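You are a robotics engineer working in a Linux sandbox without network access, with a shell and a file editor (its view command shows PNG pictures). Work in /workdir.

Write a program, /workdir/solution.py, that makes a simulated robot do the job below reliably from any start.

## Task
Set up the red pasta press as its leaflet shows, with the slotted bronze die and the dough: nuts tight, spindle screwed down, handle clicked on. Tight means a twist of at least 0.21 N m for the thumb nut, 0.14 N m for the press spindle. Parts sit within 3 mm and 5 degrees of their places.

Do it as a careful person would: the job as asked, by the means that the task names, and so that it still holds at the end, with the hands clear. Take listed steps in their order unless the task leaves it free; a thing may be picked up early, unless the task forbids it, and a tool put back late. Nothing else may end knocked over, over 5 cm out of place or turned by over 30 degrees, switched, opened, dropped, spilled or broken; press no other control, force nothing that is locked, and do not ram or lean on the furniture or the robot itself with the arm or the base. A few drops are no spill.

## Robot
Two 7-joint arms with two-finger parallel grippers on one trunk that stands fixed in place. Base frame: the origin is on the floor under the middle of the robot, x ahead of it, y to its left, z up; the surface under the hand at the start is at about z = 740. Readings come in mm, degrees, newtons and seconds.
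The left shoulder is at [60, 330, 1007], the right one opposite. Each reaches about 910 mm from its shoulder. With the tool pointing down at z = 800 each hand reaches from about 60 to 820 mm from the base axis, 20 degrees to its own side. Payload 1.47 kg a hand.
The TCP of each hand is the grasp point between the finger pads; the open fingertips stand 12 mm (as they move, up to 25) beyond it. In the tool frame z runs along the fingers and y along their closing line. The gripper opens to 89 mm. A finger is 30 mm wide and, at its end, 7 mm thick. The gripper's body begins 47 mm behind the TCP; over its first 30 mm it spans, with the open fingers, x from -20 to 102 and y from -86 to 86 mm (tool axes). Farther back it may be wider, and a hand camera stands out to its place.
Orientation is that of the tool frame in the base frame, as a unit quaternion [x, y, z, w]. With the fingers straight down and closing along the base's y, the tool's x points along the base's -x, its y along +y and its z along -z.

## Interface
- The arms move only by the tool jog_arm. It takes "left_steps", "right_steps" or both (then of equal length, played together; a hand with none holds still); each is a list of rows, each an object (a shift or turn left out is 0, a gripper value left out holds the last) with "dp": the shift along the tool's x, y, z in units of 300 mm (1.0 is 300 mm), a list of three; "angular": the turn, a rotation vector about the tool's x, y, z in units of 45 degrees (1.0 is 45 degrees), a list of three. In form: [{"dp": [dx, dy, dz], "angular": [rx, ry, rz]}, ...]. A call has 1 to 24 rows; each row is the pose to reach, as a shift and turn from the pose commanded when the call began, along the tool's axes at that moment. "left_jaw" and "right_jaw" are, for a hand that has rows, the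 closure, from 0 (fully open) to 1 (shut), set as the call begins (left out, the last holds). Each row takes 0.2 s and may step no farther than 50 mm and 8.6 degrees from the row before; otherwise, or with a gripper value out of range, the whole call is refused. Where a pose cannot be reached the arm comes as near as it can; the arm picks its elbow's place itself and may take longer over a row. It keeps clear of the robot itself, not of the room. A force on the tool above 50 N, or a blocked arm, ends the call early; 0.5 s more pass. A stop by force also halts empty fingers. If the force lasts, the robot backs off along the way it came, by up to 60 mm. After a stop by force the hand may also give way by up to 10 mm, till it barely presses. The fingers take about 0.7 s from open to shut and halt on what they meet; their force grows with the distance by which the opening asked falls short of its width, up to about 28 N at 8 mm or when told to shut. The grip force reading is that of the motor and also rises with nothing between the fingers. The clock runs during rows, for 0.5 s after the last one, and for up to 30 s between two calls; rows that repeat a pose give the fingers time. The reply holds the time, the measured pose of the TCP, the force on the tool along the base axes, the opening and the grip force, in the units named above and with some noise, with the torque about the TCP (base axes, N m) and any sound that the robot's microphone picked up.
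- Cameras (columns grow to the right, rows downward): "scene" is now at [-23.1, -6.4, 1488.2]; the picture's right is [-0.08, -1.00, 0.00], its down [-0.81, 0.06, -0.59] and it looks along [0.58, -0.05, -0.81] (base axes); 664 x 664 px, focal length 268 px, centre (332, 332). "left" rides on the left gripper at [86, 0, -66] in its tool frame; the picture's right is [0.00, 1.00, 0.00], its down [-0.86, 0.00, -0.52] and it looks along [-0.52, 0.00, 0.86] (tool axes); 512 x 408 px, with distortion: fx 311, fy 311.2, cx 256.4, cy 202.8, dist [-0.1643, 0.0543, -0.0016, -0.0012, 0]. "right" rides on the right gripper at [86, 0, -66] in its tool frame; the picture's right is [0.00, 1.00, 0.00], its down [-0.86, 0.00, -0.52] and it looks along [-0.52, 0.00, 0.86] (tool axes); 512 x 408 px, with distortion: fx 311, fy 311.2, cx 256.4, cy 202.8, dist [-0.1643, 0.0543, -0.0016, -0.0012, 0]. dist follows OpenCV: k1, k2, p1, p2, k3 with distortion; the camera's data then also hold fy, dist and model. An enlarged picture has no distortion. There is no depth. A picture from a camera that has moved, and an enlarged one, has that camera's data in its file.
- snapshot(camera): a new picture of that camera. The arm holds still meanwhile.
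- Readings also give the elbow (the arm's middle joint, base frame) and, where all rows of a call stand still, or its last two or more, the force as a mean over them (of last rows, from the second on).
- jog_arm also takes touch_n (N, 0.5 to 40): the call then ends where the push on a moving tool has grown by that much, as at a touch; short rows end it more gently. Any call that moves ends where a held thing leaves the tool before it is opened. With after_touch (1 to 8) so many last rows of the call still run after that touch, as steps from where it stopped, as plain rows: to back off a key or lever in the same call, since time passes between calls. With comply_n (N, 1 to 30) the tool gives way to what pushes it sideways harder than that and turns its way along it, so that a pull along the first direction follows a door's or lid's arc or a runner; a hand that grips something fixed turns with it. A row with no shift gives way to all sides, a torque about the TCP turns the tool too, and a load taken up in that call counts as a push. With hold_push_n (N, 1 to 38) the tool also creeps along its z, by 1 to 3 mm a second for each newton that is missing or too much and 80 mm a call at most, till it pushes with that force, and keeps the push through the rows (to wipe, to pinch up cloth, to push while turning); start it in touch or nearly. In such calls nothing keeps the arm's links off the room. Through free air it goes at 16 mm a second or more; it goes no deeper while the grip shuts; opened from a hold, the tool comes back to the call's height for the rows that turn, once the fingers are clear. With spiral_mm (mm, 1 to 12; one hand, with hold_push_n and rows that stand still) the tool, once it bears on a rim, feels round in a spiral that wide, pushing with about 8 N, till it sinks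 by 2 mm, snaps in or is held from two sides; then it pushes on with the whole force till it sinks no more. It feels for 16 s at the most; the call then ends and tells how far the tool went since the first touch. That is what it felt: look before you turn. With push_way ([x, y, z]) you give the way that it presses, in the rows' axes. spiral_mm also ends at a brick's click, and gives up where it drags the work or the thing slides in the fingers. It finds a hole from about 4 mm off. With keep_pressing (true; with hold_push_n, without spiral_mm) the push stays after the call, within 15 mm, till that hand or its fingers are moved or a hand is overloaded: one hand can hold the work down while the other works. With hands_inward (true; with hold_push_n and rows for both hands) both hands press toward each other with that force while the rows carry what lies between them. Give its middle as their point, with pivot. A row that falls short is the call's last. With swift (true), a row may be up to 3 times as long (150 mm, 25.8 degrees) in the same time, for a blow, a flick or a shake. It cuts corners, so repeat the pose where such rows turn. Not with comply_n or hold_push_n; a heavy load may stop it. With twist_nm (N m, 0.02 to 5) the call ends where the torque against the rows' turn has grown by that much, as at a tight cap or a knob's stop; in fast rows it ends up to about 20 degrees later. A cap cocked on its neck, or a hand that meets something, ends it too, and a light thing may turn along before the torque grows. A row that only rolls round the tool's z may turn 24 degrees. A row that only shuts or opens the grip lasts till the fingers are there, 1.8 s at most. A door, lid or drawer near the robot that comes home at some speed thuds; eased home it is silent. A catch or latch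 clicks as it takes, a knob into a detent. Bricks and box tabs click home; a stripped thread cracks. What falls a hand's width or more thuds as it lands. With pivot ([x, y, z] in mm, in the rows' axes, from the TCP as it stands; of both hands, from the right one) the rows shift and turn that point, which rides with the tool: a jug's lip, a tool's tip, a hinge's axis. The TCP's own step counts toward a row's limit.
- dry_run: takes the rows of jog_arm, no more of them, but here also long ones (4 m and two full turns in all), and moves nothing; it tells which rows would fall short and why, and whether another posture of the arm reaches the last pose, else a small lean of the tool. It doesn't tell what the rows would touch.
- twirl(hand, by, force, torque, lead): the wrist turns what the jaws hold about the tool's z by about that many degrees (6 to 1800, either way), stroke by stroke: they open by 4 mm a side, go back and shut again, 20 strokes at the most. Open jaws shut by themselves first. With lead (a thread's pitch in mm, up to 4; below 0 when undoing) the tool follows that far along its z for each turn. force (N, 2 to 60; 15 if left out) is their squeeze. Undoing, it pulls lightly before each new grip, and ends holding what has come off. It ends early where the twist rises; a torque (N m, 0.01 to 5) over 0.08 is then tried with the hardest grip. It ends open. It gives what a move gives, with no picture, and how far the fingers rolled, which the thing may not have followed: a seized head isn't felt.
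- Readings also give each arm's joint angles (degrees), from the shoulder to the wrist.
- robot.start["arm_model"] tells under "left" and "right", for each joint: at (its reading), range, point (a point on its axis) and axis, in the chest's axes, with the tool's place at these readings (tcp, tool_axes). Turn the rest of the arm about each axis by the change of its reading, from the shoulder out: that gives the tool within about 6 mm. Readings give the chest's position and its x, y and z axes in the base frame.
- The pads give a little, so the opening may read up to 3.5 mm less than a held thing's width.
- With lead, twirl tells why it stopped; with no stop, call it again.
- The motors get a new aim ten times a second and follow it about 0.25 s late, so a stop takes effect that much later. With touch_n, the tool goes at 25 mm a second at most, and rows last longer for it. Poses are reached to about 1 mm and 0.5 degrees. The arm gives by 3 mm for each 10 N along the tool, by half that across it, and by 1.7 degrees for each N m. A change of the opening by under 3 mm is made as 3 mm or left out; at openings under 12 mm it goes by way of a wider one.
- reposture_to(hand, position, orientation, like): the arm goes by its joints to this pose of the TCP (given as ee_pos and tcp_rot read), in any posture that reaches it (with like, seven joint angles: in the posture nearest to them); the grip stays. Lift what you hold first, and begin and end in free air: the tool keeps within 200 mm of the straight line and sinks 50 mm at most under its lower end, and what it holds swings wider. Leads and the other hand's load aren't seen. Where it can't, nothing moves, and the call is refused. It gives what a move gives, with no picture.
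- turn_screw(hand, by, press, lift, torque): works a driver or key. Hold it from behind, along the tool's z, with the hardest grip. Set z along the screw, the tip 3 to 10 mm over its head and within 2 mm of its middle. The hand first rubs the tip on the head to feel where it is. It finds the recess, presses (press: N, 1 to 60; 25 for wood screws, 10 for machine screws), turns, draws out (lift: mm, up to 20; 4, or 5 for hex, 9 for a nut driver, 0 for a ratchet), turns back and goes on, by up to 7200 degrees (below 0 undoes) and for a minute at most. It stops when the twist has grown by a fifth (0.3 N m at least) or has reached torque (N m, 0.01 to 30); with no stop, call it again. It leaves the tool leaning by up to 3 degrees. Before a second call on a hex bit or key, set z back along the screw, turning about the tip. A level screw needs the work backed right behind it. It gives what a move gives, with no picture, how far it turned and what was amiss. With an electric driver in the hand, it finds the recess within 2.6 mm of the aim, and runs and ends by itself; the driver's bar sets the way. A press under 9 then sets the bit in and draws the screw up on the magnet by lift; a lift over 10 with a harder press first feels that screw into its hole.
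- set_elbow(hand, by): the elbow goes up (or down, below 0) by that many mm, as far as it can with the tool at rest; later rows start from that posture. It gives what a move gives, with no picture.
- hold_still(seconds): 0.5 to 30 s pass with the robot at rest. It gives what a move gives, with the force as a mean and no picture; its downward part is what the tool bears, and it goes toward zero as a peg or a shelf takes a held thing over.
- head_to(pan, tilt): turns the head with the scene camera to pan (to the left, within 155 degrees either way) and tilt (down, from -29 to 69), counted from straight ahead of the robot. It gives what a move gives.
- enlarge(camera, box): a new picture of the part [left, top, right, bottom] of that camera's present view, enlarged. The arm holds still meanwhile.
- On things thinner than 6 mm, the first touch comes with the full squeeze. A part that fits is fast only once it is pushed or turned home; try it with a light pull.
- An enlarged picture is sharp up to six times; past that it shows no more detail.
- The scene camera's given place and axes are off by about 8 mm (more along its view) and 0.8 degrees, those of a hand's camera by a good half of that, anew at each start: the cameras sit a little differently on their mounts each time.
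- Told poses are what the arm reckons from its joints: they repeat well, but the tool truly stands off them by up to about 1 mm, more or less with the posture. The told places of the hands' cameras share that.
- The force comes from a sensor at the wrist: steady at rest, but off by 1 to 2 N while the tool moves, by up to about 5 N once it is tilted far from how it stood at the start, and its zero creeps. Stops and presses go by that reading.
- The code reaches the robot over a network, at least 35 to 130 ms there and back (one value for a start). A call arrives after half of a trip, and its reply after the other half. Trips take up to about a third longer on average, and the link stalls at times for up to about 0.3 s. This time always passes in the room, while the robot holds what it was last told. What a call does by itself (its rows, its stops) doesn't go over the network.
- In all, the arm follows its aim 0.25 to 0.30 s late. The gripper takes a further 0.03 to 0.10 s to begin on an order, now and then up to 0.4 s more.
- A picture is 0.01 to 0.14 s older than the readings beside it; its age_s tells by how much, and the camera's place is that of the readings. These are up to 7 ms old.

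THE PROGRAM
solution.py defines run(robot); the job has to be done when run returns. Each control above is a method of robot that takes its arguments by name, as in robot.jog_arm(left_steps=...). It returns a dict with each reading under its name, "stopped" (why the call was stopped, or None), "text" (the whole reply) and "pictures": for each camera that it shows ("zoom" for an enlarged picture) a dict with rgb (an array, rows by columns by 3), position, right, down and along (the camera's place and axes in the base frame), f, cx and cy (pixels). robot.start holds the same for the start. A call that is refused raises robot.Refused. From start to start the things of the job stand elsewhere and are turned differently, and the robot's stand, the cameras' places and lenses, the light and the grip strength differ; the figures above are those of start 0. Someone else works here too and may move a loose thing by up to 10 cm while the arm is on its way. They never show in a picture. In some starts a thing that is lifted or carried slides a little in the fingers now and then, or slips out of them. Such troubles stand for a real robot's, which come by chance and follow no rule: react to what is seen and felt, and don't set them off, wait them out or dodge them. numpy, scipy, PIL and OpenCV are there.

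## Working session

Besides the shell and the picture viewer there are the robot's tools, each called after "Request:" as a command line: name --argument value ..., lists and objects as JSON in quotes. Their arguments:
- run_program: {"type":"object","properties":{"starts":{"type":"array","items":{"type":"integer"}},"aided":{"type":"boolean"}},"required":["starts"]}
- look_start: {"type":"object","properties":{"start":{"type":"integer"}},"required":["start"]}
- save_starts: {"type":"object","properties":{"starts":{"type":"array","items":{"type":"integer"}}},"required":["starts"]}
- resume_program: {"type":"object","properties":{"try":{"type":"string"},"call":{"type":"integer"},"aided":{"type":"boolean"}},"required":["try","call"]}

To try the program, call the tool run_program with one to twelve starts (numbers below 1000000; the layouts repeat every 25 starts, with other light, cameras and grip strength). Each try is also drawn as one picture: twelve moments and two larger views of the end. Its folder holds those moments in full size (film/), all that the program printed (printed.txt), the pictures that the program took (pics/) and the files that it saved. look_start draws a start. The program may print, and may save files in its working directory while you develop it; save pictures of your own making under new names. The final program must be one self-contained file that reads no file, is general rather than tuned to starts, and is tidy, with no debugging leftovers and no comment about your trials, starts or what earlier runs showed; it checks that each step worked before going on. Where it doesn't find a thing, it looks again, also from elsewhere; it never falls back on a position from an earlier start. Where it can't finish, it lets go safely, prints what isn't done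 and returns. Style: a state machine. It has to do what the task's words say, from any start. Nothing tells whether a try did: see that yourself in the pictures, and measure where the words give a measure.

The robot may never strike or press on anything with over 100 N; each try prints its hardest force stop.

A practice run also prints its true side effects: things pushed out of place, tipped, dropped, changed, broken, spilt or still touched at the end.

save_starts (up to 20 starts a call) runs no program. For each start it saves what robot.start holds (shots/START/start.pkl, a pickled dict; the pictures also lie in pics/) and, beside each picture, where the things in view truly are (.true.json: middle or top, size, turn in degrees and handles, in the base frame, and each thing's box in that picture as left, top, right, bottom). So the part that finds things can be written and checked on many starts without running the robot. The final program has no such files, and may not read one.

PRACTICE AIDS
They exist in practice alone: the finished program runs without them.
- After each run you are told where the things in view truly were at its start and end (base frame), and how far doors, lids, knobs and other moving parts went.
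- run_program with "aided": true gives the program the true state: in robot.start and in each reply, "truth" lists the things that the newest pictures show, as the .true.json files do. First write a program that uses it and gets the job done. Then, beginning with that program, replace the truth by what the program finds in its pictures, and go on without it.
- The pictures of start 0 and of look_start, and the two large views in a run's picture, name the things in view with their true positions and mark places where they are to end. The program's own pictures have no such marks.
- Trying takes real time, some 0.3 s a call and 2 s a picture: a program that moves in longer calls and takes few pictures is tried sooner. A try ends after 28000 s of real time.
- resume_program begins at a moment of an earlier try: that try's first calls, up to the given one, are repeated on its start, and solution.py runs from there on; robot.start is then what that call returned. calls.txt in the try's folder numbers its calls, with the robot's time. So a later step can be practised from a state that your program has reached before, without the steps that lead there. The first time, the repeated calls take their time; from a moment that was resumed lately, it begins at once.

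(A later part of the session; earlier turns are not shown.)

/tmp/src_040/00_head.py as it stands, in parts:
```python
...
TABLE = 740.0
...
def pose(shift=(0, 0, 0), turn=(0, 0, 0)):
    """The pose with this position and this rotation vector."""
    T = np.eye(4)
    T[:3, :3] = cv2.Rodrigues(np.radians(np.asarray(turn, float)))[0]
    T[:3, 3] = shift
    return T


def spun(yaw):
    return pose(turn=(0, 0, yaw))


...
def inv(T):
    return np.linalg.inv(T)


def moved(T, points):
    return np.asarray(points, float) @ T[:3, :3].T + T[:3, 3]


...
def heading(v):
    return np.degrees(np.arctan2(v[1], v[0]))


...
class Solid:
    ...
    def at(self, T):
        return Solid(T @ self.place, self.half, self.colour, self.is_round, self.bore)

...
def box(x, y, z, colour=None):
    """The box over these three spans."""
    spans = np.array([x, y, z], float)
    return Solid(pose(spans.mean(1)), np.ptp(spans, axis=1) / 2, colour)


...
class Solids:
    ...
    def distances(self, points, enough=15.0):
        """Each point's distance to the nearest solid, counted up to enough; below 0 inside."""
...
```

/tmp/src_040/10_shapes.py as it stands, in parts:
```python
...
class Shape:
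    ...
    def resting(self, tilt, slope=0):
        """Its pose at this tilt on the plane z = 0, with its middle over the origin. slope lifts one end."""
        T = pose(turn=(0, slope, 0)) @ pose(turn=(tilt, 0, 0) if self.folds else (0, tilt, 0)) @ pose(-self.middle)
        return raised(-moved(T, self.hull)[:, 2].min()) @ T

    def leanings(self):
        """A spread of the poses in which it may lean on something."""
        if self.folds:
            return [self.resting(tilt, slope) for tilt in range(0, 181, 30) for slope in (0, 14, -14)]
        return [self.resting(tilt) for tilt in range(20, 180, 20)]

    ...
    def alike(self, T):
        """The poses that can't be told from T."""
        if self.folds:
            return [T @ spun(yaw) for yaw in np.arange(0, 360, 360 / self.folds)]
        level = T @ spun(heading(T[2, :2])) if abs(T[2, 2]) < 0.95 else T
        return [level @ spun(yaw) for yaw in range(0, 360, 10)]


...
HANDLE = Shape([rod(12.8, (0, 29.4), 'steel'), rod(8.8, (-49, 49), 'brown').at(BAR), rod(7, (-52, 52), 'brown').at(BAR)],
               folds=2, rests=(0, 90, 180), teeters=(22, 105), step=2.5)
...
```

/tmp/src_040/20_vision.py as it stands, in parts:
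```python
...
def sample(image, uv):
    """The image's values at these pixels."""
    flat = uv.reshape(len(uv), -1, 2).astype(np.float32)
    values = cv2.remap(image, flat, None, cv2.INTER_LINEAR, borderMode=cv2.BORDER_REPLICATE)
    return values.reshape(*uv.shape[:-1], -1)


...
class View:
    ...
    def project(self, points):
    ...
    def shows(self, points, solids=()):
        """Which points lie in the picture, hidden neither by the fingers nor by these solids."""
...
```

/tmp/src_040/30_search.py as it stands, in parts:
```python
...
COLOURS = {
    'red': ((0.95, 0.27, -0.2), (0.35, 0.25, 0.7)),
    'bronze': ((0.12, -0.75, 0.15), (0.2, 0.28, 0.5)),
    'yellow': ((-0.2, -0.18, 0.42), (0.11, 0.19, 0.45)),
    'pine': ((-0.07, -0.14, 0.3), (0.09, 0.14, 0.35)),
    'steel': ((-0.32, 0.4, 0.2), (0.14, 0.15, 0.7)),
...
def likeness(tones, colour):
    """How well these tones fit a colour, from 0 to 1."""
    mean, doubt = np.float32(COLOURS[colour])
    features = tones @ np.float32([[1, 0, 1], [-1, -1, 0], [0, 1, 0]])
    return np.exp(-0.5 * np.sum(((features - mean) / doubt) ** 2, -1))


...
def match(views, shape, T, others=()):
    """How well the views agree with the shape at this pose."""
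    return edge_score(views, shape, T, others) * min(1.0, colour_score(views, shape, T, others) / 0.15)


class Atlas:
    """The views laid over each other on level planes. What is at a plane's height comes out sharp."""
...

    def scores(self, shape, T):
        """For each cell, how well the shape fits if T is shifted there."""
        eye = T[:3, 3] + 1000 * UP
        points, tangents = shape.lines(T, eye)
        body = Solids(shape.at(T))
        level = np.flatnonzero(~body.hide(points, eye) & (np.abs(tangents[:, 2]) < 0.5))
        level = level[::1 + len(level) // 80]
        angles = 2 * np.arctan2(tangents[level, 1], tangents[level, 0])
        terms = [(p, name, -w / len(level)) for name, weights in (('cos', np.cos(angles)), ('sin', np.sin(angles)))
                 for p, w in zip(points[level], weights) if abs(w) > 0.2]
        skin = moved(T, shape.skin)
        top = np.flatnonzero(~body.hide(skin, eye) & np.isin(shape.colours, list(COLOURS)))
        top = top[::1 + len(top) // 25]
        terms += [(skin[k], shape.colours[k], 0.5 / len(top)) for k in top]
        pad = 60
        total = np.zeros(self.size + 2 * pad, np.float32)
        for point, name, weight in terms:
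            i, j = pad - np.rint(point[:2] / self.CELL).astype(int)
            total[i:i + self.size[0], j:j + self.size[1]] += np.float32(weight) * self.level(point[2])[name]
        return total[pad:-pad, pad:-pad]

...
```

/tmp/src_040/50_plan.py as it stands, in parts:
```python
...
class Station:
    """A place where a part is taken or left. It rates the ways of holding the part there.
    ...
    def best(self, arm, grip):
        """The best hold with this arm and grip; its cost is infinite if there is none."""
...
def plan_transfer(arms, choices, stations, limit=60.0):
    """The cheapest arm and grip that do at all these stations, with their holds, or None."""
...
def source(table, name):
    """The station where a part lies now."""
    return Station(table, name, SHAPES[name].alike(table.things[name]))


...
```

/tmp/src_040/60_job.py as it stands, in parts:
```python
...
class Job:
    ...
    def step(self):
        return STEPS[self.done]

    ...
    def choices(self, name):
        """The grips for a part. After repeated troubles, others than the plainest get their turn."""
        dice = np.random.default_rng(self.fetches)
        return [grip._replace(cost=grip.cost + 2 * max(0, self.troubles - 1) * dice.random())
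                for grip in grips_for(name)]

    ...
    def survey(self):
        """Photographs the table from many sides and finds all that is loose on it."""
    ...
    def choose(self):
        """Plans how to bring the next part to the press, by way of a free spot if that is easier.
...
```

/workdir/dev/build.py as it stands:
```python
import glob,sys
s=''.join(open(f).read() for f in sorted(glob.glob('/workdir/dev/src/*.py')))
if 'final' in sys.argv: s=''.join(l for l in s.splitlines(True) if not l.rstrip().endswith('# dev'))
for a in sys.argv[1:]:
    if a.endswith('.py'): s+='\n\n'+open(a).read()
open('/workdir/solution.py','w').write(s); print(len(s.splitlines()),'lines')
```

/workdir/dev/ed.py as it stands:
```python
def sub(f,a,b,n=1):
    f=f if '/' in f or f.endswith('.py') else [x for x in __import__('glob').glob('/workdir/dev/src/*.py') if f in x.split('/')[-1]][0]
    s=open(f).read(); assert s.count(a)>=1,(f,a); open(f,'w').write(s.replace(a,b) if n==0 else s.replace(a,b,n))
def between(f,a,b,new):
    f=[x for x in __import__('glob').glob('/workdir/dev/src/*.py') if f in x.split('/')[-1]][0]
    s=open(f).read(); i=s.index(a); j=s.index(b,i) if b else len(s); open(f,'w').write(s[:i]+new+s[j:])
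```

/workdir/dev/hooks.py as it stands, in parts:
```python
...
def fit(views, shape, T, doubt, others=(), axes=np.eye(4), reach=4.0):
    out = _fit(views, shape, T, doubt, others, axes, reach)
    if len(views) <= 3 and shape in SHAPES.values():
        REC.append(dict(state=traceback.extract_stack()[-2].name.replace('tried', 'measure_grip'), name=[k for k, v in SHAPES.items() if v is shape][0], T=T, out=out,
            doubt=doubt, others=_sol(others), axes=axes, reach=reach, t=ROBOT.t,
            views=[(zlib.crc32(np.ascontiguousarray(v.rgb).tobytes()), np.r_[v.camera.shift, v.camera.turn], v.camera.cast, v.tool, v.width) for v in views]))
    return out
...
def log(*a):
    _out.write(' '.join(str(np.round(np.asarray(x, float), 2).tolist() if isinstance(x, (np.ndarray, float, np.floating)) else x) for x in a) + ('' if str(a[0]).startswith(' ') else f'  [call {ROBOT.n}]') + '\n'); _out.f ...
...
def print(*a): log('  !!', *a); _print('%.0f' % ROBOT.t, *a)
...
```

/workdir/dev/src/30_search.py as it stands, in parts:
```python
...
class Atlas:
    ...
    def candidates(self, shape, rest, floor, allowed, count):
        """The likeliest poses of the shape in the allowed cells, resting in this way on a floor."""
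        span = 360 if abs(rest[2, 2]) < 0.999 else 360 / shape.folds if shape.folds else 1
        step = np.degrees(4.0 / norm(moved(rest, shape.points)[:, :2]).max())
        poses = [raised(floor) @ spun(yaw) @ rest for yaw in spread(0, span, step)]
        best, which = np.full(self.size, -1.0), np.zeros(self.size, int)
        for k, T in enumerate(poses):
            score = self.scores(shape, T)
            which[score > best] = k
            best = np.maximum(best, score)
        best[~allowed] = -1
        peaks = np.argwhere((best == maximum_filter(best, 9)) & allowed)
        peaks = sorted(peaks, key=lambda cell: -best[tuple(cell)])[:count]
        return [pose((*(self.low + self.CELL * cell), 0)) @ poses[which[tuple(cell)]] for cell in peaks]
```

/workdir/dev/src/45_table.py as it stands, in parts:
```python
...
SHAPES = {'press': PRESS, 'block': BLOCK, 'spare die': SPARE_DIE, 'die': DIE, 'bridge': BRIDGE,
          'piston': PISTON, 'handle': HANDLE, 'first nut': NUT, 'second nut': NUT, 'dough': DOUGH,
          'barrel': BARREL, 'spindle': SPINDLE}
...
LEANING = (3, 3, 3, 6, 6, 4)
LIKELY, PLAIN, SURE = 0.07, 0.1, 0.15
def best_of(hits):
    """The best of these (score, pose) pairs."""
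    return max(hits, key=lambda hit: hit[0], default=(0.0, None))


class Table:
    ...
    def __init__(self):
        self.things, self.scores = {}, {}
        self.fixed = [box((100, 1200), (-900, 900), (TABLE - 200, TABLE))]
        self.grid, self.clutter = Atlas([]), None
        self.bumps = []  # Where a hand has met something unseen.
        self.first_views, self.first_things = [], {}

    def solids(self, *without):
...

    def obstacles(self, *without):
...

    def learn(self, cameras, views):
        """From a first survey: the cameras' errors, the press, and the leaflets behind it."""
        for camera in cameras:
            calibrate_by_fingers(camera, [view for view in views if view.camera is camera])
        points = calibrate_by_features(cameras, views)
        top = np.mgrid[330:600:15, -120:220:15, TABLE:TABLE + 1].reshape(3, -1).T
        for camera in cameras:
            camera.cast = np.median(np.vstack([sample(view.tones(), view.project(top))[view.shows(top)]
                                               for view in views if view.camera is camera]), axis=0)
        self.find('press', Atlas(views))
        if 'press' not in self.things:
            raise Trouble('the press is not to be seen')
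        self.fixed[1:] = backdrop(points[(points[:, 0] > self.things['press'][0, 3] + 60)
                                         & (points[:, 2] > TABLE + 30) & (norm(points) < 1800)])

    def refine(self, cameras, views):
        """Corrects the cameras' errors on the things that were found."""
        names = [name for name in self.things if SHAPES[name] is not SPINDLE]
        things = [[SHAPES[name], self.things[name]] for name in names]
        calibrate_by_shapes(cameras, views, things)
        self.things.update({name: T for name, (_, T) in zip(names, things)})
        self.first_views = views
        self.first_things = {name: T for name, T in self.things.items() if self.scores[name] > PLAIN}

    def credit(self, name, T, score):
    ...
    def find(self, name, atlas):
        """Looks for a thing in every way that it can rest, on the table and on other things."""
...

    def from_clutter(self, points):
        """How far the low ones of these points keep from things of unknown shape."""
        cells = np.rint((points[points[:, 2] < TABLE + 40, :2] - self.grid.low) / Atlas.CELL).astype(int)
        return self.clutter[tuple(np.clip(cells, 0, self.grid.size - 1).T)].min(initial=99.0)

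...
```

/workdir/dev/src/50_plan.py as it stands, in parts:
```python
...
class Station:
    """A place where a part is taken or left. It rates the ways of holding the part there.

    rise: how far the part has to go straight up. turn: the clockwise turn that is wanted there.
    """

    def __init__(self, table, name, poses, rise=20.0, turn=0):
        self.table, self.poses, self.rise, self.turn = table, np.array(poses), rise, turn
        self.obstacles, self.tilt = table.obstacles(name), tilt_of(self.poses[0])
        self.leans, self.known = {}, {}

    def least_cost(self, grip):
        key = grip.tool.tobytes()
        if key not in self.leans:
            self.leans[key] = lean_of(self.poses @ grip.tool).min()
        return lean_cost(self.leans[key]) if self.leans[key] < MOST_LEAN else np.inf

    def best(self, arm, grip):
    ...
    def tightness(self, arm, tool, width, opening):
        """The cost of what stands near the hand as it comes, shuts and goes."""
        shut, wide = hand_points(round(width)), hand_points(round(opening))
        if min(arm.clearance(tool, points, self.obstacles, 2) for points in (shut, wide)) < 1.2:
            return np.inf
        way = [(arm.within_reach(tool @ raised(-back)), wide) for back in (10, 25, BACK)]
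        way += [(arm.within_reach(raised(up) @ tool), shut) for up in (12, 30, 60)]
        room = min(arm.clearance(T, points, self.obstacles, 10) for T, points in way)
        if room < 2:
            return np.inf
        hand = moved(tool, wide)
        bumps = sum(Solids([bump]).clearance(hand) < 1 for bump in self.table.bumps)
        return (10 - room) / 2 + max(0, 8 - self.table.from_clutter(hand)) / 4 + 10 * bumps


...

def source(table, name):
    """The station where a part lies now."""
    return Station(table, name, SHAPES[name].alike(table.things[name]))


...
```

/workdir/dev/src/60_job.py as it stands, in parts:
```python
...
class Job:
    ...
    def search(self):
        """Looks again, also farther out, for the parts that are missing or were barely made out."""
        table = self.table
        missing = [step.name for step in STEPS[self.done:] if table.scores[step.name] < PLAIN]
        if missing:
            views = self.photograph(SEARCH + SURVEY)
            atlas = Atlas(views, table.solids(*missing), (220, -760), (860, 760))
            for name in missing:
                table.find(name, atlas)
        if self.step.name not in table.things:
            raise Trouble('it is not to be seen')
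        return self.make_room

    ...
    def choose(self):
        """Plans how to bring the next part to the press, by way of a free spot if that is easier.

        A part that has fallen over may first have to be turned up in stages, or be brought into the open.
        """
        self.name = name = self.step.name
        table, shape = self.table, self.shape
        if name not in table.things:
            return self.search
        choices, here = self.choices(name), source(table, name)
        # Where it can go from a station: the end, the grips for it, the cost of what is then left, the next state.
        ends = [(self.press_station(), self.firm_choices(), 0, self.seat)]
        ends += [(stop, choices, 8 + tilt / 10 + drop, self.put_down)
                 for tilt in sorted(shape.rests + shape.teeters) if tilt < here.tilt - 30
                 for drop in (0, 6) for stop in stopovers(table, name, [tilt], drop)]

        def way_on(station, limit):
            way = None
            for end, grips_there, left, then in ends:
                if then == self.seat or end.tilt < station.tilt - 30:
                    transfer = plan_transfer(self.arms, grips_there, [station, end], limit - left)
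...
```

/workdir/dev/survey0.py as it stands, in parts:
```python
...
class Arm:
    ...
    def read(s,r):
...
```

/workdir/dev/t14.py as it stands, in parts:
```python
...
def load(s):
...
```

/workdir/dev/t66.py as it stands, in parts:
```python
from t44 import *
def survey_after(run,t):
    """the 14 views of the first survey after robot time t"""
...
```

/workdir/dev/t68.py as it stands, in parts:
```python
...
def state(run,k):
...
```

```bash
cd /workdir/dev; export OMP_NUM_THREADS=1; cp /tmp/src_040/* src/; PYTHONPATH=. python3 - <<'E'
from ed import *
sub('search',"""        \"\"\"The likeliest poses of the shape in the allowed cells, resting in this way on a floor.\"\"\"""",
"""        \"\"\"The best (score, pose) pairs of the shape in the allowed cells, resting in this way on a floor.\"\"\"""")
sub('search',"""        peaks = sorted(peaks, key=lambda cell: -best[tuple(cell)])[:count]
        return [pose((*(self.low + self.CELL * cell), 0)) @ poses[which[tuple(cell)]] for cell in peaks]
""","""        peaks = sorted(map(tuple, peaks), key=lambda cell: -best[cell])[:count]
        return [(best[cell], pose((*(self.low + self.CELL * np.array(cell)), 0)) @ poses[which[cell]]) for cell in peaks]

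    def room_on(self, floor, obstacles):
        \"\"\"The cells in which something carries at this height and nothing stands on it.\"\"\"
        return (self.distances(floor - 3, obstacles, 1) < 0) & (self.distances(floor + 8, obstacles, 6) >= 6)


class Change(Atlas):
    \"\"\"What the views show and earlier ones did not.\"\"\"

    def __init__(self, views, earlier, solids):
        super().__init__(views, solids)
        self.now, self.before = Atlas(views, solids), Atlas(earlier, solids)

    def level(self, z):
        z = round(z)
        if z not in self.levels:
            self.levels[z] = {name: now - self.before.level(z)[name] for name, now in self.now.level(z).items()}
        return self.levels[z]
""")
sub('table',"""        self.bumps = []  # Where a hand has met something unseen.
""","""        self.bumps = []  # Where a hand has met something unseen.
        self.first_views = []
""")
sub('table',"""        self.find('press', Atlas(views))
""","""        self.first_views = views
        self.find('press', Atlas(views))
""")
sub('table',"""            return match(views, shape, T, others) * (1 if overlap < 3 else 0.6 if overlap < 13 else 0), T

        @functools.lru_cache(maxsize=None)
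        def open_at(floor):
            return (atlas.distances(floor - 3, obstacles, 1) < 0) & (atlas.distances(floor + 8, obstacles, 6) >= 6)

        def candidates(rest, floor, count):
            return atlas.candidates(shape, rest, floor, open_at(floor), count) if open_at(floor).any() else ()
""","""            credit = (1 if overlap < 3 else 0.6 if overlap < 13 else 0) * np.interp(abs(T[1, 3]), (450, 700), (1, 0.6))
            return credit * match(views, shape, T, others), T

        @functools.lru_cache(maxsize=None)
        def room(floor):
            return atlas.room_on(floor, obstacles)

        def candidates(rest, floor, count):
            return [T for _, T in atlas.candidates(shape, rest, floor, room(floor), count)] if room(floor).any() else []
""")
sub('table',"""    def from_clutter(self, points):""","""    def find_by_change(self, name, views):
        \"\"\"Takes a faint thing to be where the pictures have changed most in its favour since the first survey.\"\"\"
        shape, others = SHAPES[name], self.solids(name)
        change = Change(views, self.first_views, others)
        room = change.room_on(TABLE, self.obstacles(name))
        rests = [shape.resting(tilt) for tilt in shape.rests + shape.propped] + shape.leanings()
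        hits = [hit for rest in rests for hit in change.candidates(shape, rest, TABLE, room, 1)]
        most = best_of(hits)[0]
        log('  change', name, most, moved(best_of(hits)[1], shape.middle))  # dev
        if most > 0.3:
            fits = [fit(views, shape, fit(views, shape, T, LEANING, others), LEANING, others)
                    for gain, T in hits if gain > 0.7 * most]
            self.scores[name], self.things[name] = best_of((match(views, shape, T, others), T) for T in fits)
            log('  found', name, self.scores[name], moved(self.things[name], shape.middle), self.things[name][:3, 2])  # dev

    def from_clutter(self, points):""")
sub('table',"""    \"\"\"A slab behind the plane that most of these points lie on, if there is one.\"\"\"""",
"""    \"\"\"A slab behind the plane that most of these points lie on, from the rightmost of them on.\"\"\"""")
sub('table',"""    return [box((0, 200), (-800, 800), (-200, 240)).at(face)]""","""    return [box((0, 200), (moved(inv(face), inliers)[:, 1].min() - 15, 800), (-200, 240)).at(face)]""")
sub('job',"""                table.find(name, atlas)
        if self.step.name""","""                table.find(name, atlas)
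                if table.scores[name] < PLAIN:
                    table.find_by_change(name, views)
        if self.step.name""")
E
python3 build.py hooks.py
cat > t80.py <<'E'
from t68 import *
for run,t,k,name in [eval(a) for a in sys.argv[1:]]:
    J,C=state(run,k); _,vs=survey_after(run,t); J.name=J.step.name; print(run)
    for v in vs: v.camera=C['left' if vs.index(v)<7 else 'right']
    T=J.table; T.things.pop(name); t0=time.time(); T.find_by_change(name,vs); print(time.time()-t0)
    try: print(J.choose().__name__)
    except Trouble as e: print(e)
    sys.stdout.flush()
E
(python3 t80.py "('039_start110',430,5,'first nut')" "('038_start109',1564,8,'handle')" "('039_start111',1650,8,'handle')" > /tmp/a.txt 2>&1 &); timeout 560 python3 t80.py "('040_start132',1286,8,'handle')" "('038_start110',1405,8,'handle')" "('039_start125',1552,7,'spindle')"; sleep 15; cat /tmp/a.txt; grep 'found spindle' ../runs/039_start125/log.txt
```

```text
1964 lines
  fingers 0.45
  fingers 0.47
040_start132
  change handle 0.52 [764.0, -246.0, 752.71]
  found handle 0.06 [769.71, -245.38, 751.11] [1.0, -0.07, -0.01]
33.7679283618927
   plan handle right put_down cost 5.5 3.49 0.75 w 18 34 34 [770.0, -293.0, 771.0, 9.0, -6.0, 266.0] [411.0, -26.0, 774.0, -1.0, -10.0, 210.0]
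fetch
  fingers 0.43
  fingers 0.36
038_start110
  change handle 0.61 [628.0, -66.0, 759.08]
  found handle 0.2 [626.48, -66.45, 765.47] [-0.38, 0.45, 0.81]
34.691415309906006
   plan handle left seat cost 0.75 4.46 1.37 w 26 33 42 [617.0, -63.0, 780.0, -14.0, -32.0, 61.0] [639.0, 46.0, 1008.0, -15.0, -0.0, 270.0]
fetch
  fingers 0.45
  fingers 0.46
039_start125
  change spindle 0.7 [498.0, -82.0, 751.7]
  found spindle 0.16 [499.25, -82.07, 750.65] [-0.51, 0.85, 0.14]
16.216643810272217
   plan spindle left put_down cost 0.0 0.27 0.33 w 28 44 44 [490.0, -67.0, 768.0, 3.0, 2.0, 121.0] [441.0, 15.0, 769.0, 3.0, 2.0, 120.0]
fetch
  fingers 0.43
  fingers 0.36
039_start110
  change first nut 0.56 [458.0, -32.0, 753.35]
  found first nut 0.0 [655.23, 158.87, 747.23] [0.21, -0.58, 0.79]
9.792693614959717
   plan first nut left seat cost 1.0 0.87 3.33 w 28 44 44 [657.0, 162.0, 771.0, -8.0, 5.0, 102.0] [627.0, 107.0, 961.0, -29.0, -35.0, 140.0]
fetch
  fingers 0.43
  fingers 0.46
038_start109
  change handle 0.52 [720.0, -24.0, 758.35]
  found handle 0.18 [721.48, -20.64, 758.51] [0.8, -0.41, 0.44]
36.086785554885864
   plan handle right put_down cost 5.0 3.35 2.92 w 18 34 34 [709.0, -49.0, 795.0, 2.0, 2.0, 234.0] [411.0, 13.0, 783.0, -37.0, -16.0, 185.0]
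fetch
  fingers 0.41
  fingers 0.42
039_start111
  change handle 0.5 [722.0, 10.0, 752.71]
  found handle 0.18 [721.09, 9.16, 753.91] [-0.98, 0.21, -0.02]
31.00149631500244
   plan handle right put_down cost 6.5 5.27 2.1 w 18 34 34 [706.0, -42.0, 781.0, 21.0, -0.0, 257.0] [404.0, 30.0, 776.0, -8.0, -24.0, 149.0]
fetch
  found spindle 0.16 [476.08, -168.71, 751.7] [0.3, -0.94, 0.16] 0.16 [0.04, 0.12, 0.06, 0.16]
  found spindle 0.14 [476.52, -168.69, 751.7] [0.29, -0.95, 0.16] 0.14 [0.03, 0.11, 0.06, 0.11]
  found spindle 0.15 [476.23, -168.66, 751.7] [0.3, -0.94, 0.16] 0.15 [0.04, 0.11, 0.06, 0.1]
  found spindle 0.15 [476.73, -168.55, 751.7] [0.28, -0.95, 0.16] 0.15 [0.03, 0.11, 0.05, 0.1]
  found spindle 0.17 [476.21, -168.74, 751.7] [0.3, -0.94, 0.16] 0.17 [0.04, 0.12, 0.06, 0.1]
  found spindle 0.16 [476.4, -168.74, 751.7] [0.29, -0.95, 0.16] 0.16 [0.04, 0.11, 0.05, 0.1]
  found spindle 0.17 [500.32, -83.5, 751.7] [-0.51, 0.85, 0.16] 0.17 [0.04, 0.12, 0.05, 0.17]
```

```bash
cd /workdir/dev; export OMP_NUM_THREADS=1; PYTHONPATH=. python3 - <<'E'
from ed import *
s=open('src/30_search.py').read()
a=s.index("    def level(self, z):\n        \"\"\"Maps"); b=s.index("    def scores(self, shape, T):")
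s=s[:a]+'''    def level(self, z):
        """The maps of the plane nearest to height z."""
        z = TABLE + self.LEVEL * round((z - TABLE) / self.LEVEL)
        if z not in self.levels:
            self.levels[z] = self.maps(z)
        return self.levels[z]

    def maps(self, z):
        """Maps of the edges' directions, of their strength and of where each colour stands out, at height z."""
        cells = (np.indices(self.knots).reshape(2, -1).T + 0.5) * self.COARSE - 0.5
        knots = np.c_[self.low + self.CELL * cells, np.full(len(cells), z)]
        total, count = 0.0, 0.5
        for view in self.views:
            coarse = np.c_[view.project(knots), view.shows(knots, self.solids)].reshape(*self.knots, 3)
            fine = cv2.resize(coarse.astype(np.float32), self.size[::-1].tolist())
            tones = sample(view.tones(1.0), fine[..., :2]) - view.camera.cast
            dx, dy = (cv2.Sobel(tones, -1, *order, scale=1 / 8) for order in ((0, 1), (1, 0)))
            xx, yy, xy = (cv2.transform(a * b, np.ones((1, 3))) for a, b in ((dx, dx), (dy, dy), (dx, dy)))
            edges = np.dstack([xx - yy, 2 * xy, xx + yy]) / (xx + yy + 0.01)[..., None]
            weight = fine[..., 2:] ** 2
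            total, count = total + weight * np.dstack([edges, tones]), count + weight
        mean = total / count
        maps = {colour: likeness(total[..., 3:] / (count - 0.499), colour) for colour in COLOURS}
        maps = {colour: fits - 0.7 * cv2.blur(fits, (51, 51)) for colour, fits in maps.items()}
        return {'cos': mean[..., 0].copy(), 'sin': mean[..., 1].copy(), 'busy': mean[..., 2], **maps}

'''+s[b:]
a=s.index("        self.now, self.before")
s=s[:a]+'''        self.earlier = Atlas(earlier, solids)

    def maps(self, z):
        before = self.earlier.maps(z)
        return {name: now - before[name] for name, now in super().maps(z).items()}


'''
open('src/30_search.py','w').write(s)
between('table',"        hits = [hit for rest in rests","    def from_clutter","""        hits = sorted((hit for rest in rests for hit in change.candidates(shape, rest, TABLE, room, 2)),
                      key=lambda hit: -hit[0])
        fits = [fit(views, shape, fit(views, shape, T, LEANING, others), LEANING, others)
                for gain, T in hits[:16] if gain > max(0.3, 0.6 * hits[0][0])]
        score, found = best_of((match(views, shape, T, others), T) for T in fits)
        if fits: log('  change', name, hits[0][0], score, moved(found, shape.middle), found[:3, 2])  # dev
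        if score > LIKELY / 2:
            self.scores[name], self.things[name] = score, found

""")
sub('table',"""            credit = (1 if overlap < 3 else 0.6 if overlap < 13 else 0) * np.interp(abs(T[1, 3]), (450, 700), (1, 0.6))
            return credit * match(views, shape, T, others), T
""","""            score = match(views, shape, T, others) * (1 if overlap < 3 else 0.6 if overlap < 13 else 0)
            return score * np.interp(abs(T[1, 3]), (450, 700), (1, 0.6)), T  # Parts seldom roll far.
""")
E
sed -n '/def find_by_change/,/def free_spot/p' src/45_table.py; python3 build.py hooks.py
(python3 t80.py "('039_start110',430,5,'first nut')" "('038_start109',1564,8,'handle')" "('039_start125',1132,6,'second nut')" > /tmp/a.txt 2>&1 &); timeout 560 python3 t80.py "('040_start132',1286,8,'handle')" "('038_start110',1405,8,'handle')" "('039_start125',1552,7,'spindle')"; sleep 5; cat /tmp/a.txt;  grep 'found second' ../runs/039_start125/log.txt
```

```text
    def find_by_change(self, name, views):
        """Takes a faint thing to be where the pictures have changed most in its favour since the first survey."""
        shape, others = SHAPES[name], self.solids(name)
        change = Change(views, self.first_views, others)
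        room = change.room_on(TABLE, self.obstacles(name))
        rests = [shape.resting(tilt) for tilt in shape.rests + shape.propped] + shape.leanings()
        hits = sorted((hit for rest in rests for hit in change.candidates(shape, rest, TABLE, room, 2)),
                      key=lambda hit: -hit[0])
        fits = [fit(views, shape, fit(views, shape, T, LEANING, others), LEANING, others)
                for gain, T in hits[:16] if gain > max(0.3, 0.6 * hits[0][0])]
        score, found = best_of((match(views, shape, T, others), T) for T in fits)
        if fits: log('  change', name, hits[0][0], score, moved(found, shape.middle), found[:3, 2])  # dev
        if score > LIKELY / 2:
            self.scores[name], self.things[name] = score, found

    def from_clutter(self, points):
        """How far the low ones of these points keep from things of unknown shape."""
        cells = np.rint((points[points[:, 2] < TABLE + 40, :2] - self.grid.low) / Atlas.CELL).astype(int)
        return self.clutter[tuple(np.clip(cells, 0, self.grid.size - 1).T)].min(initial=99.0)

    def free_spot(self, name):
1966 lines
  fingers 0.45
  fingers 0.47
040_start132
  change handle 0.52 0.06 [769.71, -245.38, 751.11] [1.0, -0.07, -0.01]
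32.98383855819702
   plan handle right put_down cost 5.5 3.49 0.75 w 18 34 34 [770.0, -293.0, 771.0, 9.0, -6.0, 266.0] [411.0, -26.0, 774.0, -1.0, -10.0, 210.0]
fetch
  fingers 0.43
  fingers 0.36
038_start110
  change handle 0.61 0.2 [626.48, -66.45, 765.47] [-0.38, 0.45, 0.81]
32.59051156044006
   plan handle left seat cost 0.75 4.46 1.37 w 26 33 42 [617.0, -63.0, 780.0, -14.0, -32.0, 61.0] [639.0, 46.0, 1008.0, -15.0, -0.0, 270.0]
fetch
  fingers 0.45
  fingers 0.46
039_start125
  change spindle 0.7 0.16 [499.25, -82.07, 750.65] [-0.51, 0.85, 0.14]
19.00596308708191
   plan spindle left put_down cost 0.0 0.27 0.33 w 28 44 44 [490.0, -67.0, 768.0, 3.0, 2.0, 121.0] [441.0, 15.0, 769.0, 3.0, 2.0, 120.0]
fetch
  fingers 0.43
  fingers 0.36
039_start110
  change first nut 0.56 0.0 [347.22, -53.98, 744.63] [-0.63, -0.14, 0.76]
11.530389070510864
search
  fingers 0.43
  fingers 0.46
038_start109
  change handle 0.52 0.18 [721.48, -20.64, 758.51] [0.8, -0.41, 0.44]
34.41759490966797
   plan handle right put_down cost 5.0 3.35 2.92 w 18 34 34 [709.0, -49.0, 795.0, 2.0, 2.0, 234.0] [411.0, 13.0, 783.0, -37.0, -16.0, 185.0]
fetch
  fingers 0.45
  fingers 0.46
039_start125
  change second nut 0.61 0.0 [648.49, 168.66, 751.81] [0.41, -0.48, 0.77]
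11.082474946975708
search
  found second nut 0.25 [576.58, -195.41, 773.5] [-0.0, 0.0, 1.0] 0.25 [0.05, 0.25]
  found second nut 0.25 [576.67, -195.44, 773.5] [0.0, 0.0, 1.0] 0.25 [0.06, 0.25]
  found second nut 0.25 [576.69, -195.46, 773.5] [-0.0, 0.0, 1.0] 0.25 [0.06, 0.25]
  found second nut 0.25 [565.99, -136.23, 773.5] [0.0, 0.0, 1.0] 0.25 [0.04, 0.25]
  found second nut 0.24 [566.0, -136.41, 773.5] [0.0, 0.0, 1.0] 0.24 [0.03, 0.25]
```

```bash
cd /workdir/dev; export OMP_NUM_THREADS=1; PYTHONPATH=. python3 - <<'E'
from ed import *
sub('plan',"""    rise: how far the part has to go straight up. turn: the clockwise turn that is wanted there.
    \"\"\"

    def __init__(self, table, name, poses, rise=20.0, turn=0):
        self.table, self.poses, self.rise, self.turn = table, np.array(poses), rise, turn
""","""    rise: how far the part has to go straight up. turn: the clockwise turn that is wanted there.
    margin: the room that the hand must keep; below 0 it may brush past things.
    \"\"\"

    def __init__(self, table, name, poses, rise=20.0, turn=0, margin=1.2):
        self.table, self.poses, self.rise, self.turn, self.margin = table, np.array(poses), rise, turn, margin
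""")
sub('plan',"for points in (shut, wide)) < 1.2:","for points in (shut, wide)) < self.margin:")
sub('plan',"        if room < 2:\n","        if room < self.margin + 0.8:\n")
sub('plan',"""def source(table, name):
    \"\"\"The station where a part lies now.\"\"\"
    return Station(table, name, SHAPES[name].alike(table.things[name]))""","""def source(table, name, **options):
    \"\"\"The station where a part lies now.\"\"\"
    return Station(table, name, SHAPES[name].alike(table.things[name]), **options)""")
sub('job',"""        choices, here = self.choices(name), source(table, name)
""","""        choices, here = self.choices(name), source(table, name)
        if not plan_transfer(self.arms, choices, [here], limit=20.0):
            here = source(table, name, margin=-2.0)
""")
E
python3 build.py hooks.py; cat > t81.py <<'E'
from t14 import *
J=load(111); J.done=8
J.table.things["handle"]=pose((720.7,8.8,TABLE))@spun(heading((-.98,.2))+90)@HANDLE.resting(90); t0=time.time()
J.choose(); print(time.time()-t0)
E
python3 t81.py; (timeout 500 python3 t14.py 0 1 2 3 4 5 > /tmp/a.txt 2>&1 &) ; timeout 500 python3 t14.py 6 7 8 9 10 11 12; sleep 5; cat /tmp/a.txt
```

```text
1969 lines
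   plan handle right put_down cost 5.0 5.84 1.09 w 18 25 34 [710.0, -29.0, 778.0, 16.0, 3.0, 258.0] [415.0, -17.0, 778.0, 13.0, -10.0, 209.0]
16.87119960784912
== start 6
   plan die left seat cost 0.5 1.01 4.11 w 50 66 66 [719.0, 46.0, 771.0, 1.0, -8.0, 10.0] [640.0, 37.0, 845.0, 8.0, 0.0, 90.0]
   plan spindle left put_down cost 0.0 0.43 0.33 w 28 44 44 [364.0, 33.0, 770.0, 0.0, 4.0, 178.0] [441.0, 15.0, 769.0, 3.0, 2.0, 120.0]
   plan spindle right seat cost 1.25 2.56 3.0 w 28 44 44 [435.0, 26.0, 771.0, -31.0, -18.0, 300.0] [631.0, 29.0, 997.0, 35.0, -29.0, 230.0]
   21s survey clearance 49
== start 7
   plan spindle right seat cost 1.25 2.37 3.0 w 28 44 44 [459.0, -226.0, 771.0, -7.0, 35.0, 191.0] [627.0, -64.0, 997.0, 15.0, -42.0, 200.0]
   5s survey clearance 49
== start 8
   plan spindle left put_down cost 3.0 0.74 0.62 w 14 30 30 [723.0, 71.0, 787.0, -10.0, 0.0, 191.0] [444.0, -12.0, 786.0, -7.0, 6.0, 150.0]
   plan spindle left seat cost 1.25 2.56 3.0 w 28 44 44 [435.0, -26.0, 771.0, 31.0, -18.0, 60.0] [626.0, 48.0, 997.0, -22.0, -39.0, 150.0]
   27s survey clearance 48
== start 9
   plan spindle left seat cost 2.12 3.14 7.83 w 28 35 44 [521.0, -183.0, 775.0, -2.0, -31.0, 136.0] [637.0, 59.0, 996.0, -54.0, -10.0, 280.0]
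   9s survey clearance 49
== start 10
   plan spindle right put_down cost 0.75 0.98 0.34 w 28 44 44 [556.0, 42.0, 773.0, -3.0, -10.0, 229.0] [459.0, 15.0, 772.0, 3.0, -2.0, 240.0]
   plan spindle right seat cost 1.25 2.45 3.0 w 28 44 44 [465.0, 26.0, 771.0, -31.0, 18.0, 240.0] [631.0, 29.0, 997.0, 35.0, -29.0, 230.0]
   11s survey clearance 49
== start 11
   plan spindle left seat cost 2.12 2.62 3.0 w 28 44 44 [369.0, -4.0, 774.0, 33.0, -16.0, 48.0] [626.0, 48.0, 999.0, -22.0, -39.0, 150.0]
   3s survey clearance 49
== start 12
   plan spindle right seat cost 1.25 2.67 3.0 w 28 44 44 [529.0, 160.0, 771.0, 1.0, -35.0, 361.0] [632.0, 29.0, 997.0, 35.0, -29.0, 230.0]
   8s survey clearance 49
== start 0
   plan spindle left put_down cost 0.0 0.96 0.34 w 28 44 44 [481.0, -188.0, 770.0, -4.0, -1.0, 109.0] [459.0, -15.0, 769.0, -3.0, -2.0, 120.0]
   plan spindle left seat cost 1.25 2.45 3.0 w 28 44 44 [465.0, -26.0, 771.0, 31.0, 18.0, 120.0] [627.0, 47.0, 997.0, -22.0, -39.0, 150.0]
   25s survey clearance 48
== start 1
   plan spindle left put_down cost 4.0 0.91 0.72 w 14 30 30 [714.0, 54.0, 787.0, 6.0, -3.0, 205.0] [352.0, 133.0, 787.0, -5.0, 9.0, 150.0]
   plan spindle right put_down cost 0.0 0.27 0.33 w 28 44 44 [341.0, 135.0, 769.0, -3.0, 2.0, 240.0] [433.0, -9.0, 769.0, -3.0, 2.0, 240.0]
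   plan spindle left seat cost 1.25 2.55 3.0 w 28 44 44 [427.0, -20.0, 771.0, 31.0, -18.0, 60.0] [627.0, 47.0, 997.0, -23.0, -39.0, 150.0]
   49s survey clearance 49
== start 2
   plan spindle right put_down cost 0.0 0.3 0.32 w 28 44 44 [472.0, 41.0, 770.0, -3.0, 3.0, 221.0] [417.0, -3.0, 769.0, -3.0, 2.0, 240.0]
   plan spindle left seat cost 1.25 2.55 3.0 w 28 44 44 [411.0, -14.0, 771.0, 31.0, -18.0, 60.0] [628.0, 98.0, 997.0, -23.0, -39.0, 150.0]
   plan handle right put_down cost 0.0 0.22 0.04 w 26 42 42 [690.0, -87.0, 795.0, -0.0, 0.0, 269.0] [426.0, 12.0, 769.0, -0.0, 0.0, 210.0]
   7s survey clearance 48
```

```bash
sleep 45; tail -12 /tmp/a.txt; cd /workdir/dev; python3 build.py hooks.py
```

```text
== start 4
   plan die left seat cost 0.5 0.9 4.3 w 50 66 66 [676.0, 182.0, 771.0, 6.0, -5.0, 50.0] [691.0, -7.0, 845.0, -8.0, -0.0, 270.0]
   plan bridge right seat cost 1.0 1.14 1.92 w 28 44 44 [495.0, -66.0, 770.0, 1.0, -15.0, 184.0] [691.0, -16.0, 945.0, 15.0, 0.0, 270.0]
   plan spindle left put_down cost 0.0 0.44 0.3 w 28 44 44 [511.0, -171.0, 770.0, -4.0, -0.0, 93.0] [465.0, -9.0, 769.0, -2.0, -3.0, 150.0]
   plan spindle left seat cost 1.25 2.43 3.0 w 28 44 44 [476.0, -15.0, 771.0, 18.0, 31.0, 150.0] [677.0, -7.0, 997.0, -8.0, -44.0, 170.0]
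   plan handle right seat cost 1.5 1.96 2.17 w 26 42 42 [734.0, -207.0, 799.0, 24.0, -5.0, 258.0] [691.0, -19.0, 1010.0, 25.0, 0.0, 270.0]
   15s survey clearance 52
== start 5
   plan spindle right put_down cost 2.12 1.52 0.76 w 28 44 44 [717.0, -33.0, 777.0, 22.0, -0.0, 206.0] [352.0, 76.0, 778.0, 10.0, -5.0, 240.0]
   plan spindle right put_down cost 0.0 0.28 0.33 w 28 44 44 [355.0, 81.0, 769.0, -3.0, 2.0, 240.0] [441.0, -15.0, 769.0, -3.0, 2.0, 240.0]
   plan spindle left seat cost 1.25 2.56 3.0 w 28 44 44 [435.0, -26.0, 771.0, 31.0, -18.0, 60.0] [627.0, -54.0, 997.0, -15.0, -42.0, 160.0]
   32s survey clearance 49
1969 lines
```

Request:
run_program --starts '[132,134,135,136,137,154]'

```text
start 132: the program ran to its end; ended at 1455 s after 639 calls; force stops 0; side effects: none; picture: runs/041_start132/film.png
truly, at the start (base frame, mm): slotted bronze die middle [577.0, 155.0, 749.0], turned -86.0 degrees; press barrel middle [626.0, 54.0, 777.0], turned 144.0 degrees; pasta dough middle [708.0, 109.0, 765.0], turned 153.0 degrees; press piston middle [499.0, -168.0, 754.0], turned 110.0 degrees; press bridge middle [435.0, -61.0, 747.0], turned 20.0 degrees; thumb nut middle [585.0, -190.0, 773.0], turned 90.0 degrees; thumb nut middle [585.0, -250.0, 773.0], turned 90.0 degrees; press spindle middle [429.0, -233.0, 752.0], turned -170.0 degrees; press handle middle [725.0, -220.0, 781.0], turned -90.0 degrees; four-hole die middle [495.0, 130.0, 749.0], turned -90.0 degrees; smoked duck chunk middle [499.0, 224.0, 762.0], turned 87.0 degrees; smoked duck chunk middle [573.0, 224.0, 762.0], turned 77.0 degrees; smoked duck chunk middle [536.0, 276.0, 762.0], turned -103.0 degrees
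truly, at the end (base frame, mm): press barrel middle [641.0, -59.0, 859.0], turned 124.0 degrees; press piston middle [641.0, -59.0, 896.0], turned 106.0 degrees; press bridge middle [640.0, -59.0, 922.0], turned 89.0 degrees; thumb nut middle [640.0, -115.0, 936.0], turned 22.0 degrees; thumb nut middle [640.0, -5.0, 936.0], turned 48.0 degrees; press spindle middle [640.0, -59.0, 948.0], turned -158.0 degrees; press handle middle [640.0, -59.0, 990.0], turned -90.0 degrees; small enamel pan middle [610.0, 450.0, 762.0], turned -90.0 degrees
295 bridge: stopped in row 20 (right hand): the held thing left the tool; the commanded pose is now the measured one
453 first nut: stopped in row 6 (right hand): the held thing left the tool; the commanded pose is now the measured one
1455 The press is set up.

start 134: the program ran to its end; ended at 1349 s after 617 calls; force stops 0; side effects: none; picture: runs/041_start134/film.png
truly, at the start (base frame, mm): slotted bronze die middle [690.0, 152.0, 749.0], turned 119.0 degrees; press barrel middle [523.0, 142.0, 777.0], turned -6.0 degrees; pasta dough middle [613.0, 168.0, 765.0], turned 26.0 degrees; press piston middle [365.0, -18.0, 754.0], turned 43.0 degrees; press bridge middle [435.0, 54.0, 747.0], turned -6.0 degrees; thumb nut middle [579.0, -85.0, 773.0], turned 91.0 degrees; thumb nut middle [579.0, -145.0, 773.0], turned 91.0 degrees; press spindle middle [550.0, -196.0, 752.0], turned -35.0 degrees; press handle middle [719.0, -114.0, 781.0], turned -89.0 degrees; four-hole die middle [495.0, 230.0, 749.0], turned -90.0 degrees; smoked duck chunk middle [499.0, 324.0, 762.0], turned 87.0 degrees; smoked duck chunk middle [573.0, 324.0, 762.0], turned 77.0 degrees; smoked duck chunk middle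 [536.0, 376.0, 762.0], turned -103.0 degrees
truly, at the end (base frame, mm): press barrel middle [641.0, 40.0, 859.0], turned -6.0 degrees; press piston middle [642.0, 39.0, 896.0], turned 62.0 degrees; press bridge middle [639.0, 40.0, 922.0], turned -89.0 degrees; thumb nut middle [640.0, 95.0, 936.0], turned 39.0 degrees; thumb nut middle [640.0, -15.0, 936.0], turned 25.0 degrees; press spindle middle [639.0, 40.0, 948.0], turned 107.0 degrees; press handle middle [639.0, 40.0, 990.0], turned -90.0 degrees; smoked duck chunk middle [536.0, 376.0, 762.0], turned -103.0 degrees; small enamel pan middle [610.0, 550.0, 762.0], turned -90.0 degrees; smoked duck chunk middle [499.0, 324.0, 762.0], turned 87.0 degrees
949 spindle: it is not where it was
1348 The press is set up.

start 135: the program ran to its end; ended at 1238 s after 555 calls; force stops 0; side effects: none; picture: runs/041_start135/film.png
truly, at the start (base frame, mm): slotted bronze die middle [572.0, 182.0, 749.0], turned 131.0 degrees; press barrel middle [681.0, 173.0, 777.0], turned 74.0 degrees; pasta dough middle [416.0, 158.0, 765.0], turned -87.0 degrees; press piston middle [355.0, -76.0, 754.0], turned 79.0 degrees; press bridge middle [454.0, 3.0, 747.0], turned -55.0 degrees; thumb nut middle [535.0, -114.0, 773.0], turned 93.0 degrees; thumb nut middle [538.0, -174.0, 773.0], turned 93.0 degrees; press spindle middle [547.0, 27.0, 752.0], turned -173.0 degrees; press handle middle [677.0, -137.0, 781.0], turned -87.0 degrees; four-hole die middle [495.0, 230.0, 749.0], turned -90.0 degrees; smoked duck chunk middle [499.0, 324.0, 762.0], turned 87.0 degrees; press parts block middle [607.0, -140.0, 758.0], turned -87.0 degrees
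truly, at the end (base frame, mm): press barrel middle [640.0, 40.0, 859.0], turned 34.0 degrees; press piston middle [640.0, 39.0, 896.0], turned 98.0 degrees; press bridge middle [639.0, 39.0, 922.0], turned -90.0 degrees; thumb nut middle [640.0, -15.0, 936.0], turned 34.0 degrees; thumb nut middle [640.0, 95.0, 936.0], turned 50.0 degrees; press spindle middle [639.0, 39.0, 948.0], turned -103.0 degrees; press handle middle [639.0, 39.0, 990.0], turned -90.0 degrees; smoked duck chunk middle [536.0, 376.0, 762.0], turned -103.0 degrees; small enamel pan middle [610.0, 550.0, 762.0], turned -90.0 degrees; smoked duck chunk middle [499.0, 324.0, 762.0], turned 87.0 degrees
1238 The press is set up.

start 136: the program ran to its end; ended at 1527 s after 715 calls; force stops 0; side effects: none; picture: runs/041_start136/film.png
truly, at the start (base frame, mm): slotted bronze die middle [619.0, 223.0, 749.0], turned -134.0 degrees; press barrel middle [558.0, 129.0, 777.0], turned 112.0 degrees; pasta dough middle [505.0, -177.0, 765.0], turned 13.0 degrees; press piston middle [378.0, -114.0, 754.0], turned 107.0 degrees; press bridge middle [483.0, 58.0, 747.0], turned 87.0 degrees; thumb nut middle [582.0, -91.0, 773.0], turned 94.0 degrees; thumb nut middle [586.0, -151.0, 773.0], turned 94.0 degrees; press spindle middle [386.0, 26.0, 752.0], turned 98.0 degrees; press handle middle [723.0, -111.0, 781.0], turned -86.0 degrees; four-hole die middle [495.0, 230.0, 749.0], turned -90.0 degrees; smoked duck chunk middle [499.0, 324.0, 762.0], turned 87.0 degrees; smoked duck chunk middle [573.0, 324.0, 762.0], turned 77.0 degrees; smoked duck chunk middle [536.0, 376.0, 762.0], turned -103.0 degrees
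truly, at the end (base frame, mm): press barrel middle [641.0, 39.0, 859.0], turned 131.0 degrees; press piston middle [642.0, 39.0, 896.0], turned 127.0 degrees; press bridge middle [640.0, 39.0, 922.0], turned 90.0 degrees; thumb nut middle [640.0, 95.0, 936.0], turned 45.0 degrees; thumb nut middle [640.0, -15.0, 936.0], turned 35.0 degrees; press spindle middle [640.0, 39.0, 948.0], turned 170.0 degrees; press handle middle [640.0, 39.0, 990.0], turned -90.0 degrees; smoked duck chunk middle [536.0, 376.0, 762.0], turned -103.0 degrees; small enamel pan middle [610.0, 550.0, 762.0], turned -90.0 degrees; smoked duck chunk middle [499.0, 324.0, 762.0], turned 87.0 degrees
158 die: it has shifted in the fingers
372 dough: the fingers did not shut on it
1527 The press is set up.

start 137: the program ran to its end; ended at 1153 s after 536 calls; force stops 0; side effects: none; picture: runs/041_start137/film.png
truly, at the start (base frame, mm): slotted bronze die middle [619.0, 251.0, 749.0], turned -170.0 degrees; press barrel middle [705.0, 241.0, 777.0], turned 29.0 degrees; pasta dough middle [537.0, 84.0, 765.0], turned 56.0 degrees; press piston middle [416.0, -25.0, 754.0], turned -179.0 degrees; press bridge middle [493.0, -65.0, 747.0], turned -87.0 degrees; thumb nut middle [558.0, -102.0, 773.0], turned 97.0 degrees; thumb nut middle [566.0, -162.0, 773.0], turned 97.0 degrees; press spindle middle [560.0, 160.0, 752.0], turned -80.0 degrees; press handle middle [701.0, -115.0, 781.0], turned -83.0 degrees; four-hole die middle [495.0, 230.0, 749.0], turned -90.0 degrees; press parts block middle [632.0, -124.0, 758.0], turned -83.0 degrees; smoked duck chunk middle [499.0, 324.0, 762.0], turned 87.0 degrees
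truly, at the end (base frame, mm): press barrel middle [641.0, 40.0, 859.0], turned 48.0 degrees; press piston middle [641.0, 39.0, 896.0], turned -159.0 degrees; press bridge middle [640.0, 39.0, 922.0], turned -90.0 degrees; thumb nut middle [640.0, -15.0, 936.0], turned 36.0 degrees; thumb nut middle [640.0, 95.0, 936.0], turned 49.0 degrees; press spindle middle [640.0, 39.0, 948.0], turned -172.0 degrees; press handle middle [640.0, 39.0, 990.0], turned -90.0 degrees; smoked duck chunk middle [536.0, 376.0, 762.0], turned -103.0 degrees; small enamel pan middle [610.0, 550.0, 762.0], turned -90.0 degrees; smoked duck chunk middle [499.0, 324.0, 762.0], turned 87.0 degrees
1153 The press is set up.

start 154: the program ran to its end; ended at 1695 s after 795 calls; force stops 0; side effects: none; picture: runs/041_start154/film.png
truly, at the start (base frame, mm): slotted bronze die middle [678.0, 184.0, 749.0], turned -78.0 degrees; press barrel middle [754.0, 183.0, 777.0], turned -94.0 degrees; pasta dough middle [571.0, 113.0, 765.0], turned -114.0 degrees; press piston middle [563.0, 17.0, 754.0], turned 116.0 degrees; press bridge middle [500.0, -66.0, 747.0], turned -176.0 degrees; thumb nut middle [604.0, -140.0, 773.0], turned 78.0 degrees; thumb nut middle [591.0, -198.0, 773.0], turned 78.0 degrees; press spindle middle [509.0, -153.0, 752.0], turned 136.0 degrees; press handle middle [734.0, -199.0, 781.0], turned -102.0 degrees; four-hole die middle [545.0, 180.0, 749.0], turned -90.0 degrees; smoked duck chunk middle [549.0, 274.0, 762.0], turned 87.0 degrees
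truly, at the end (base frame, mm): press barrel middle [690.0, -11.0, 859.0], turned -139.0 degrees; press piston middle [690.0, -12.0, 896.0], turned 116.0 degrees; press bridge middle [690.0, -9.0, 922.0], turned -90.0 degrees; thumb nut middle [690.0, 45.0, 936.0], turned 108.0 degrees; thumb nut middle [690.0, -65.0, 936.0], turned 78.0 degrees; press spindle middle [690.0, -9.0, 949.0], turned -176.0 degrees; press handle middle [690.0, -9.0, 990.0], turned -90.0 degrees
152 die: it is not where it was
371 dough: it has slipped out of the fingers
1695 The press is set up.
```

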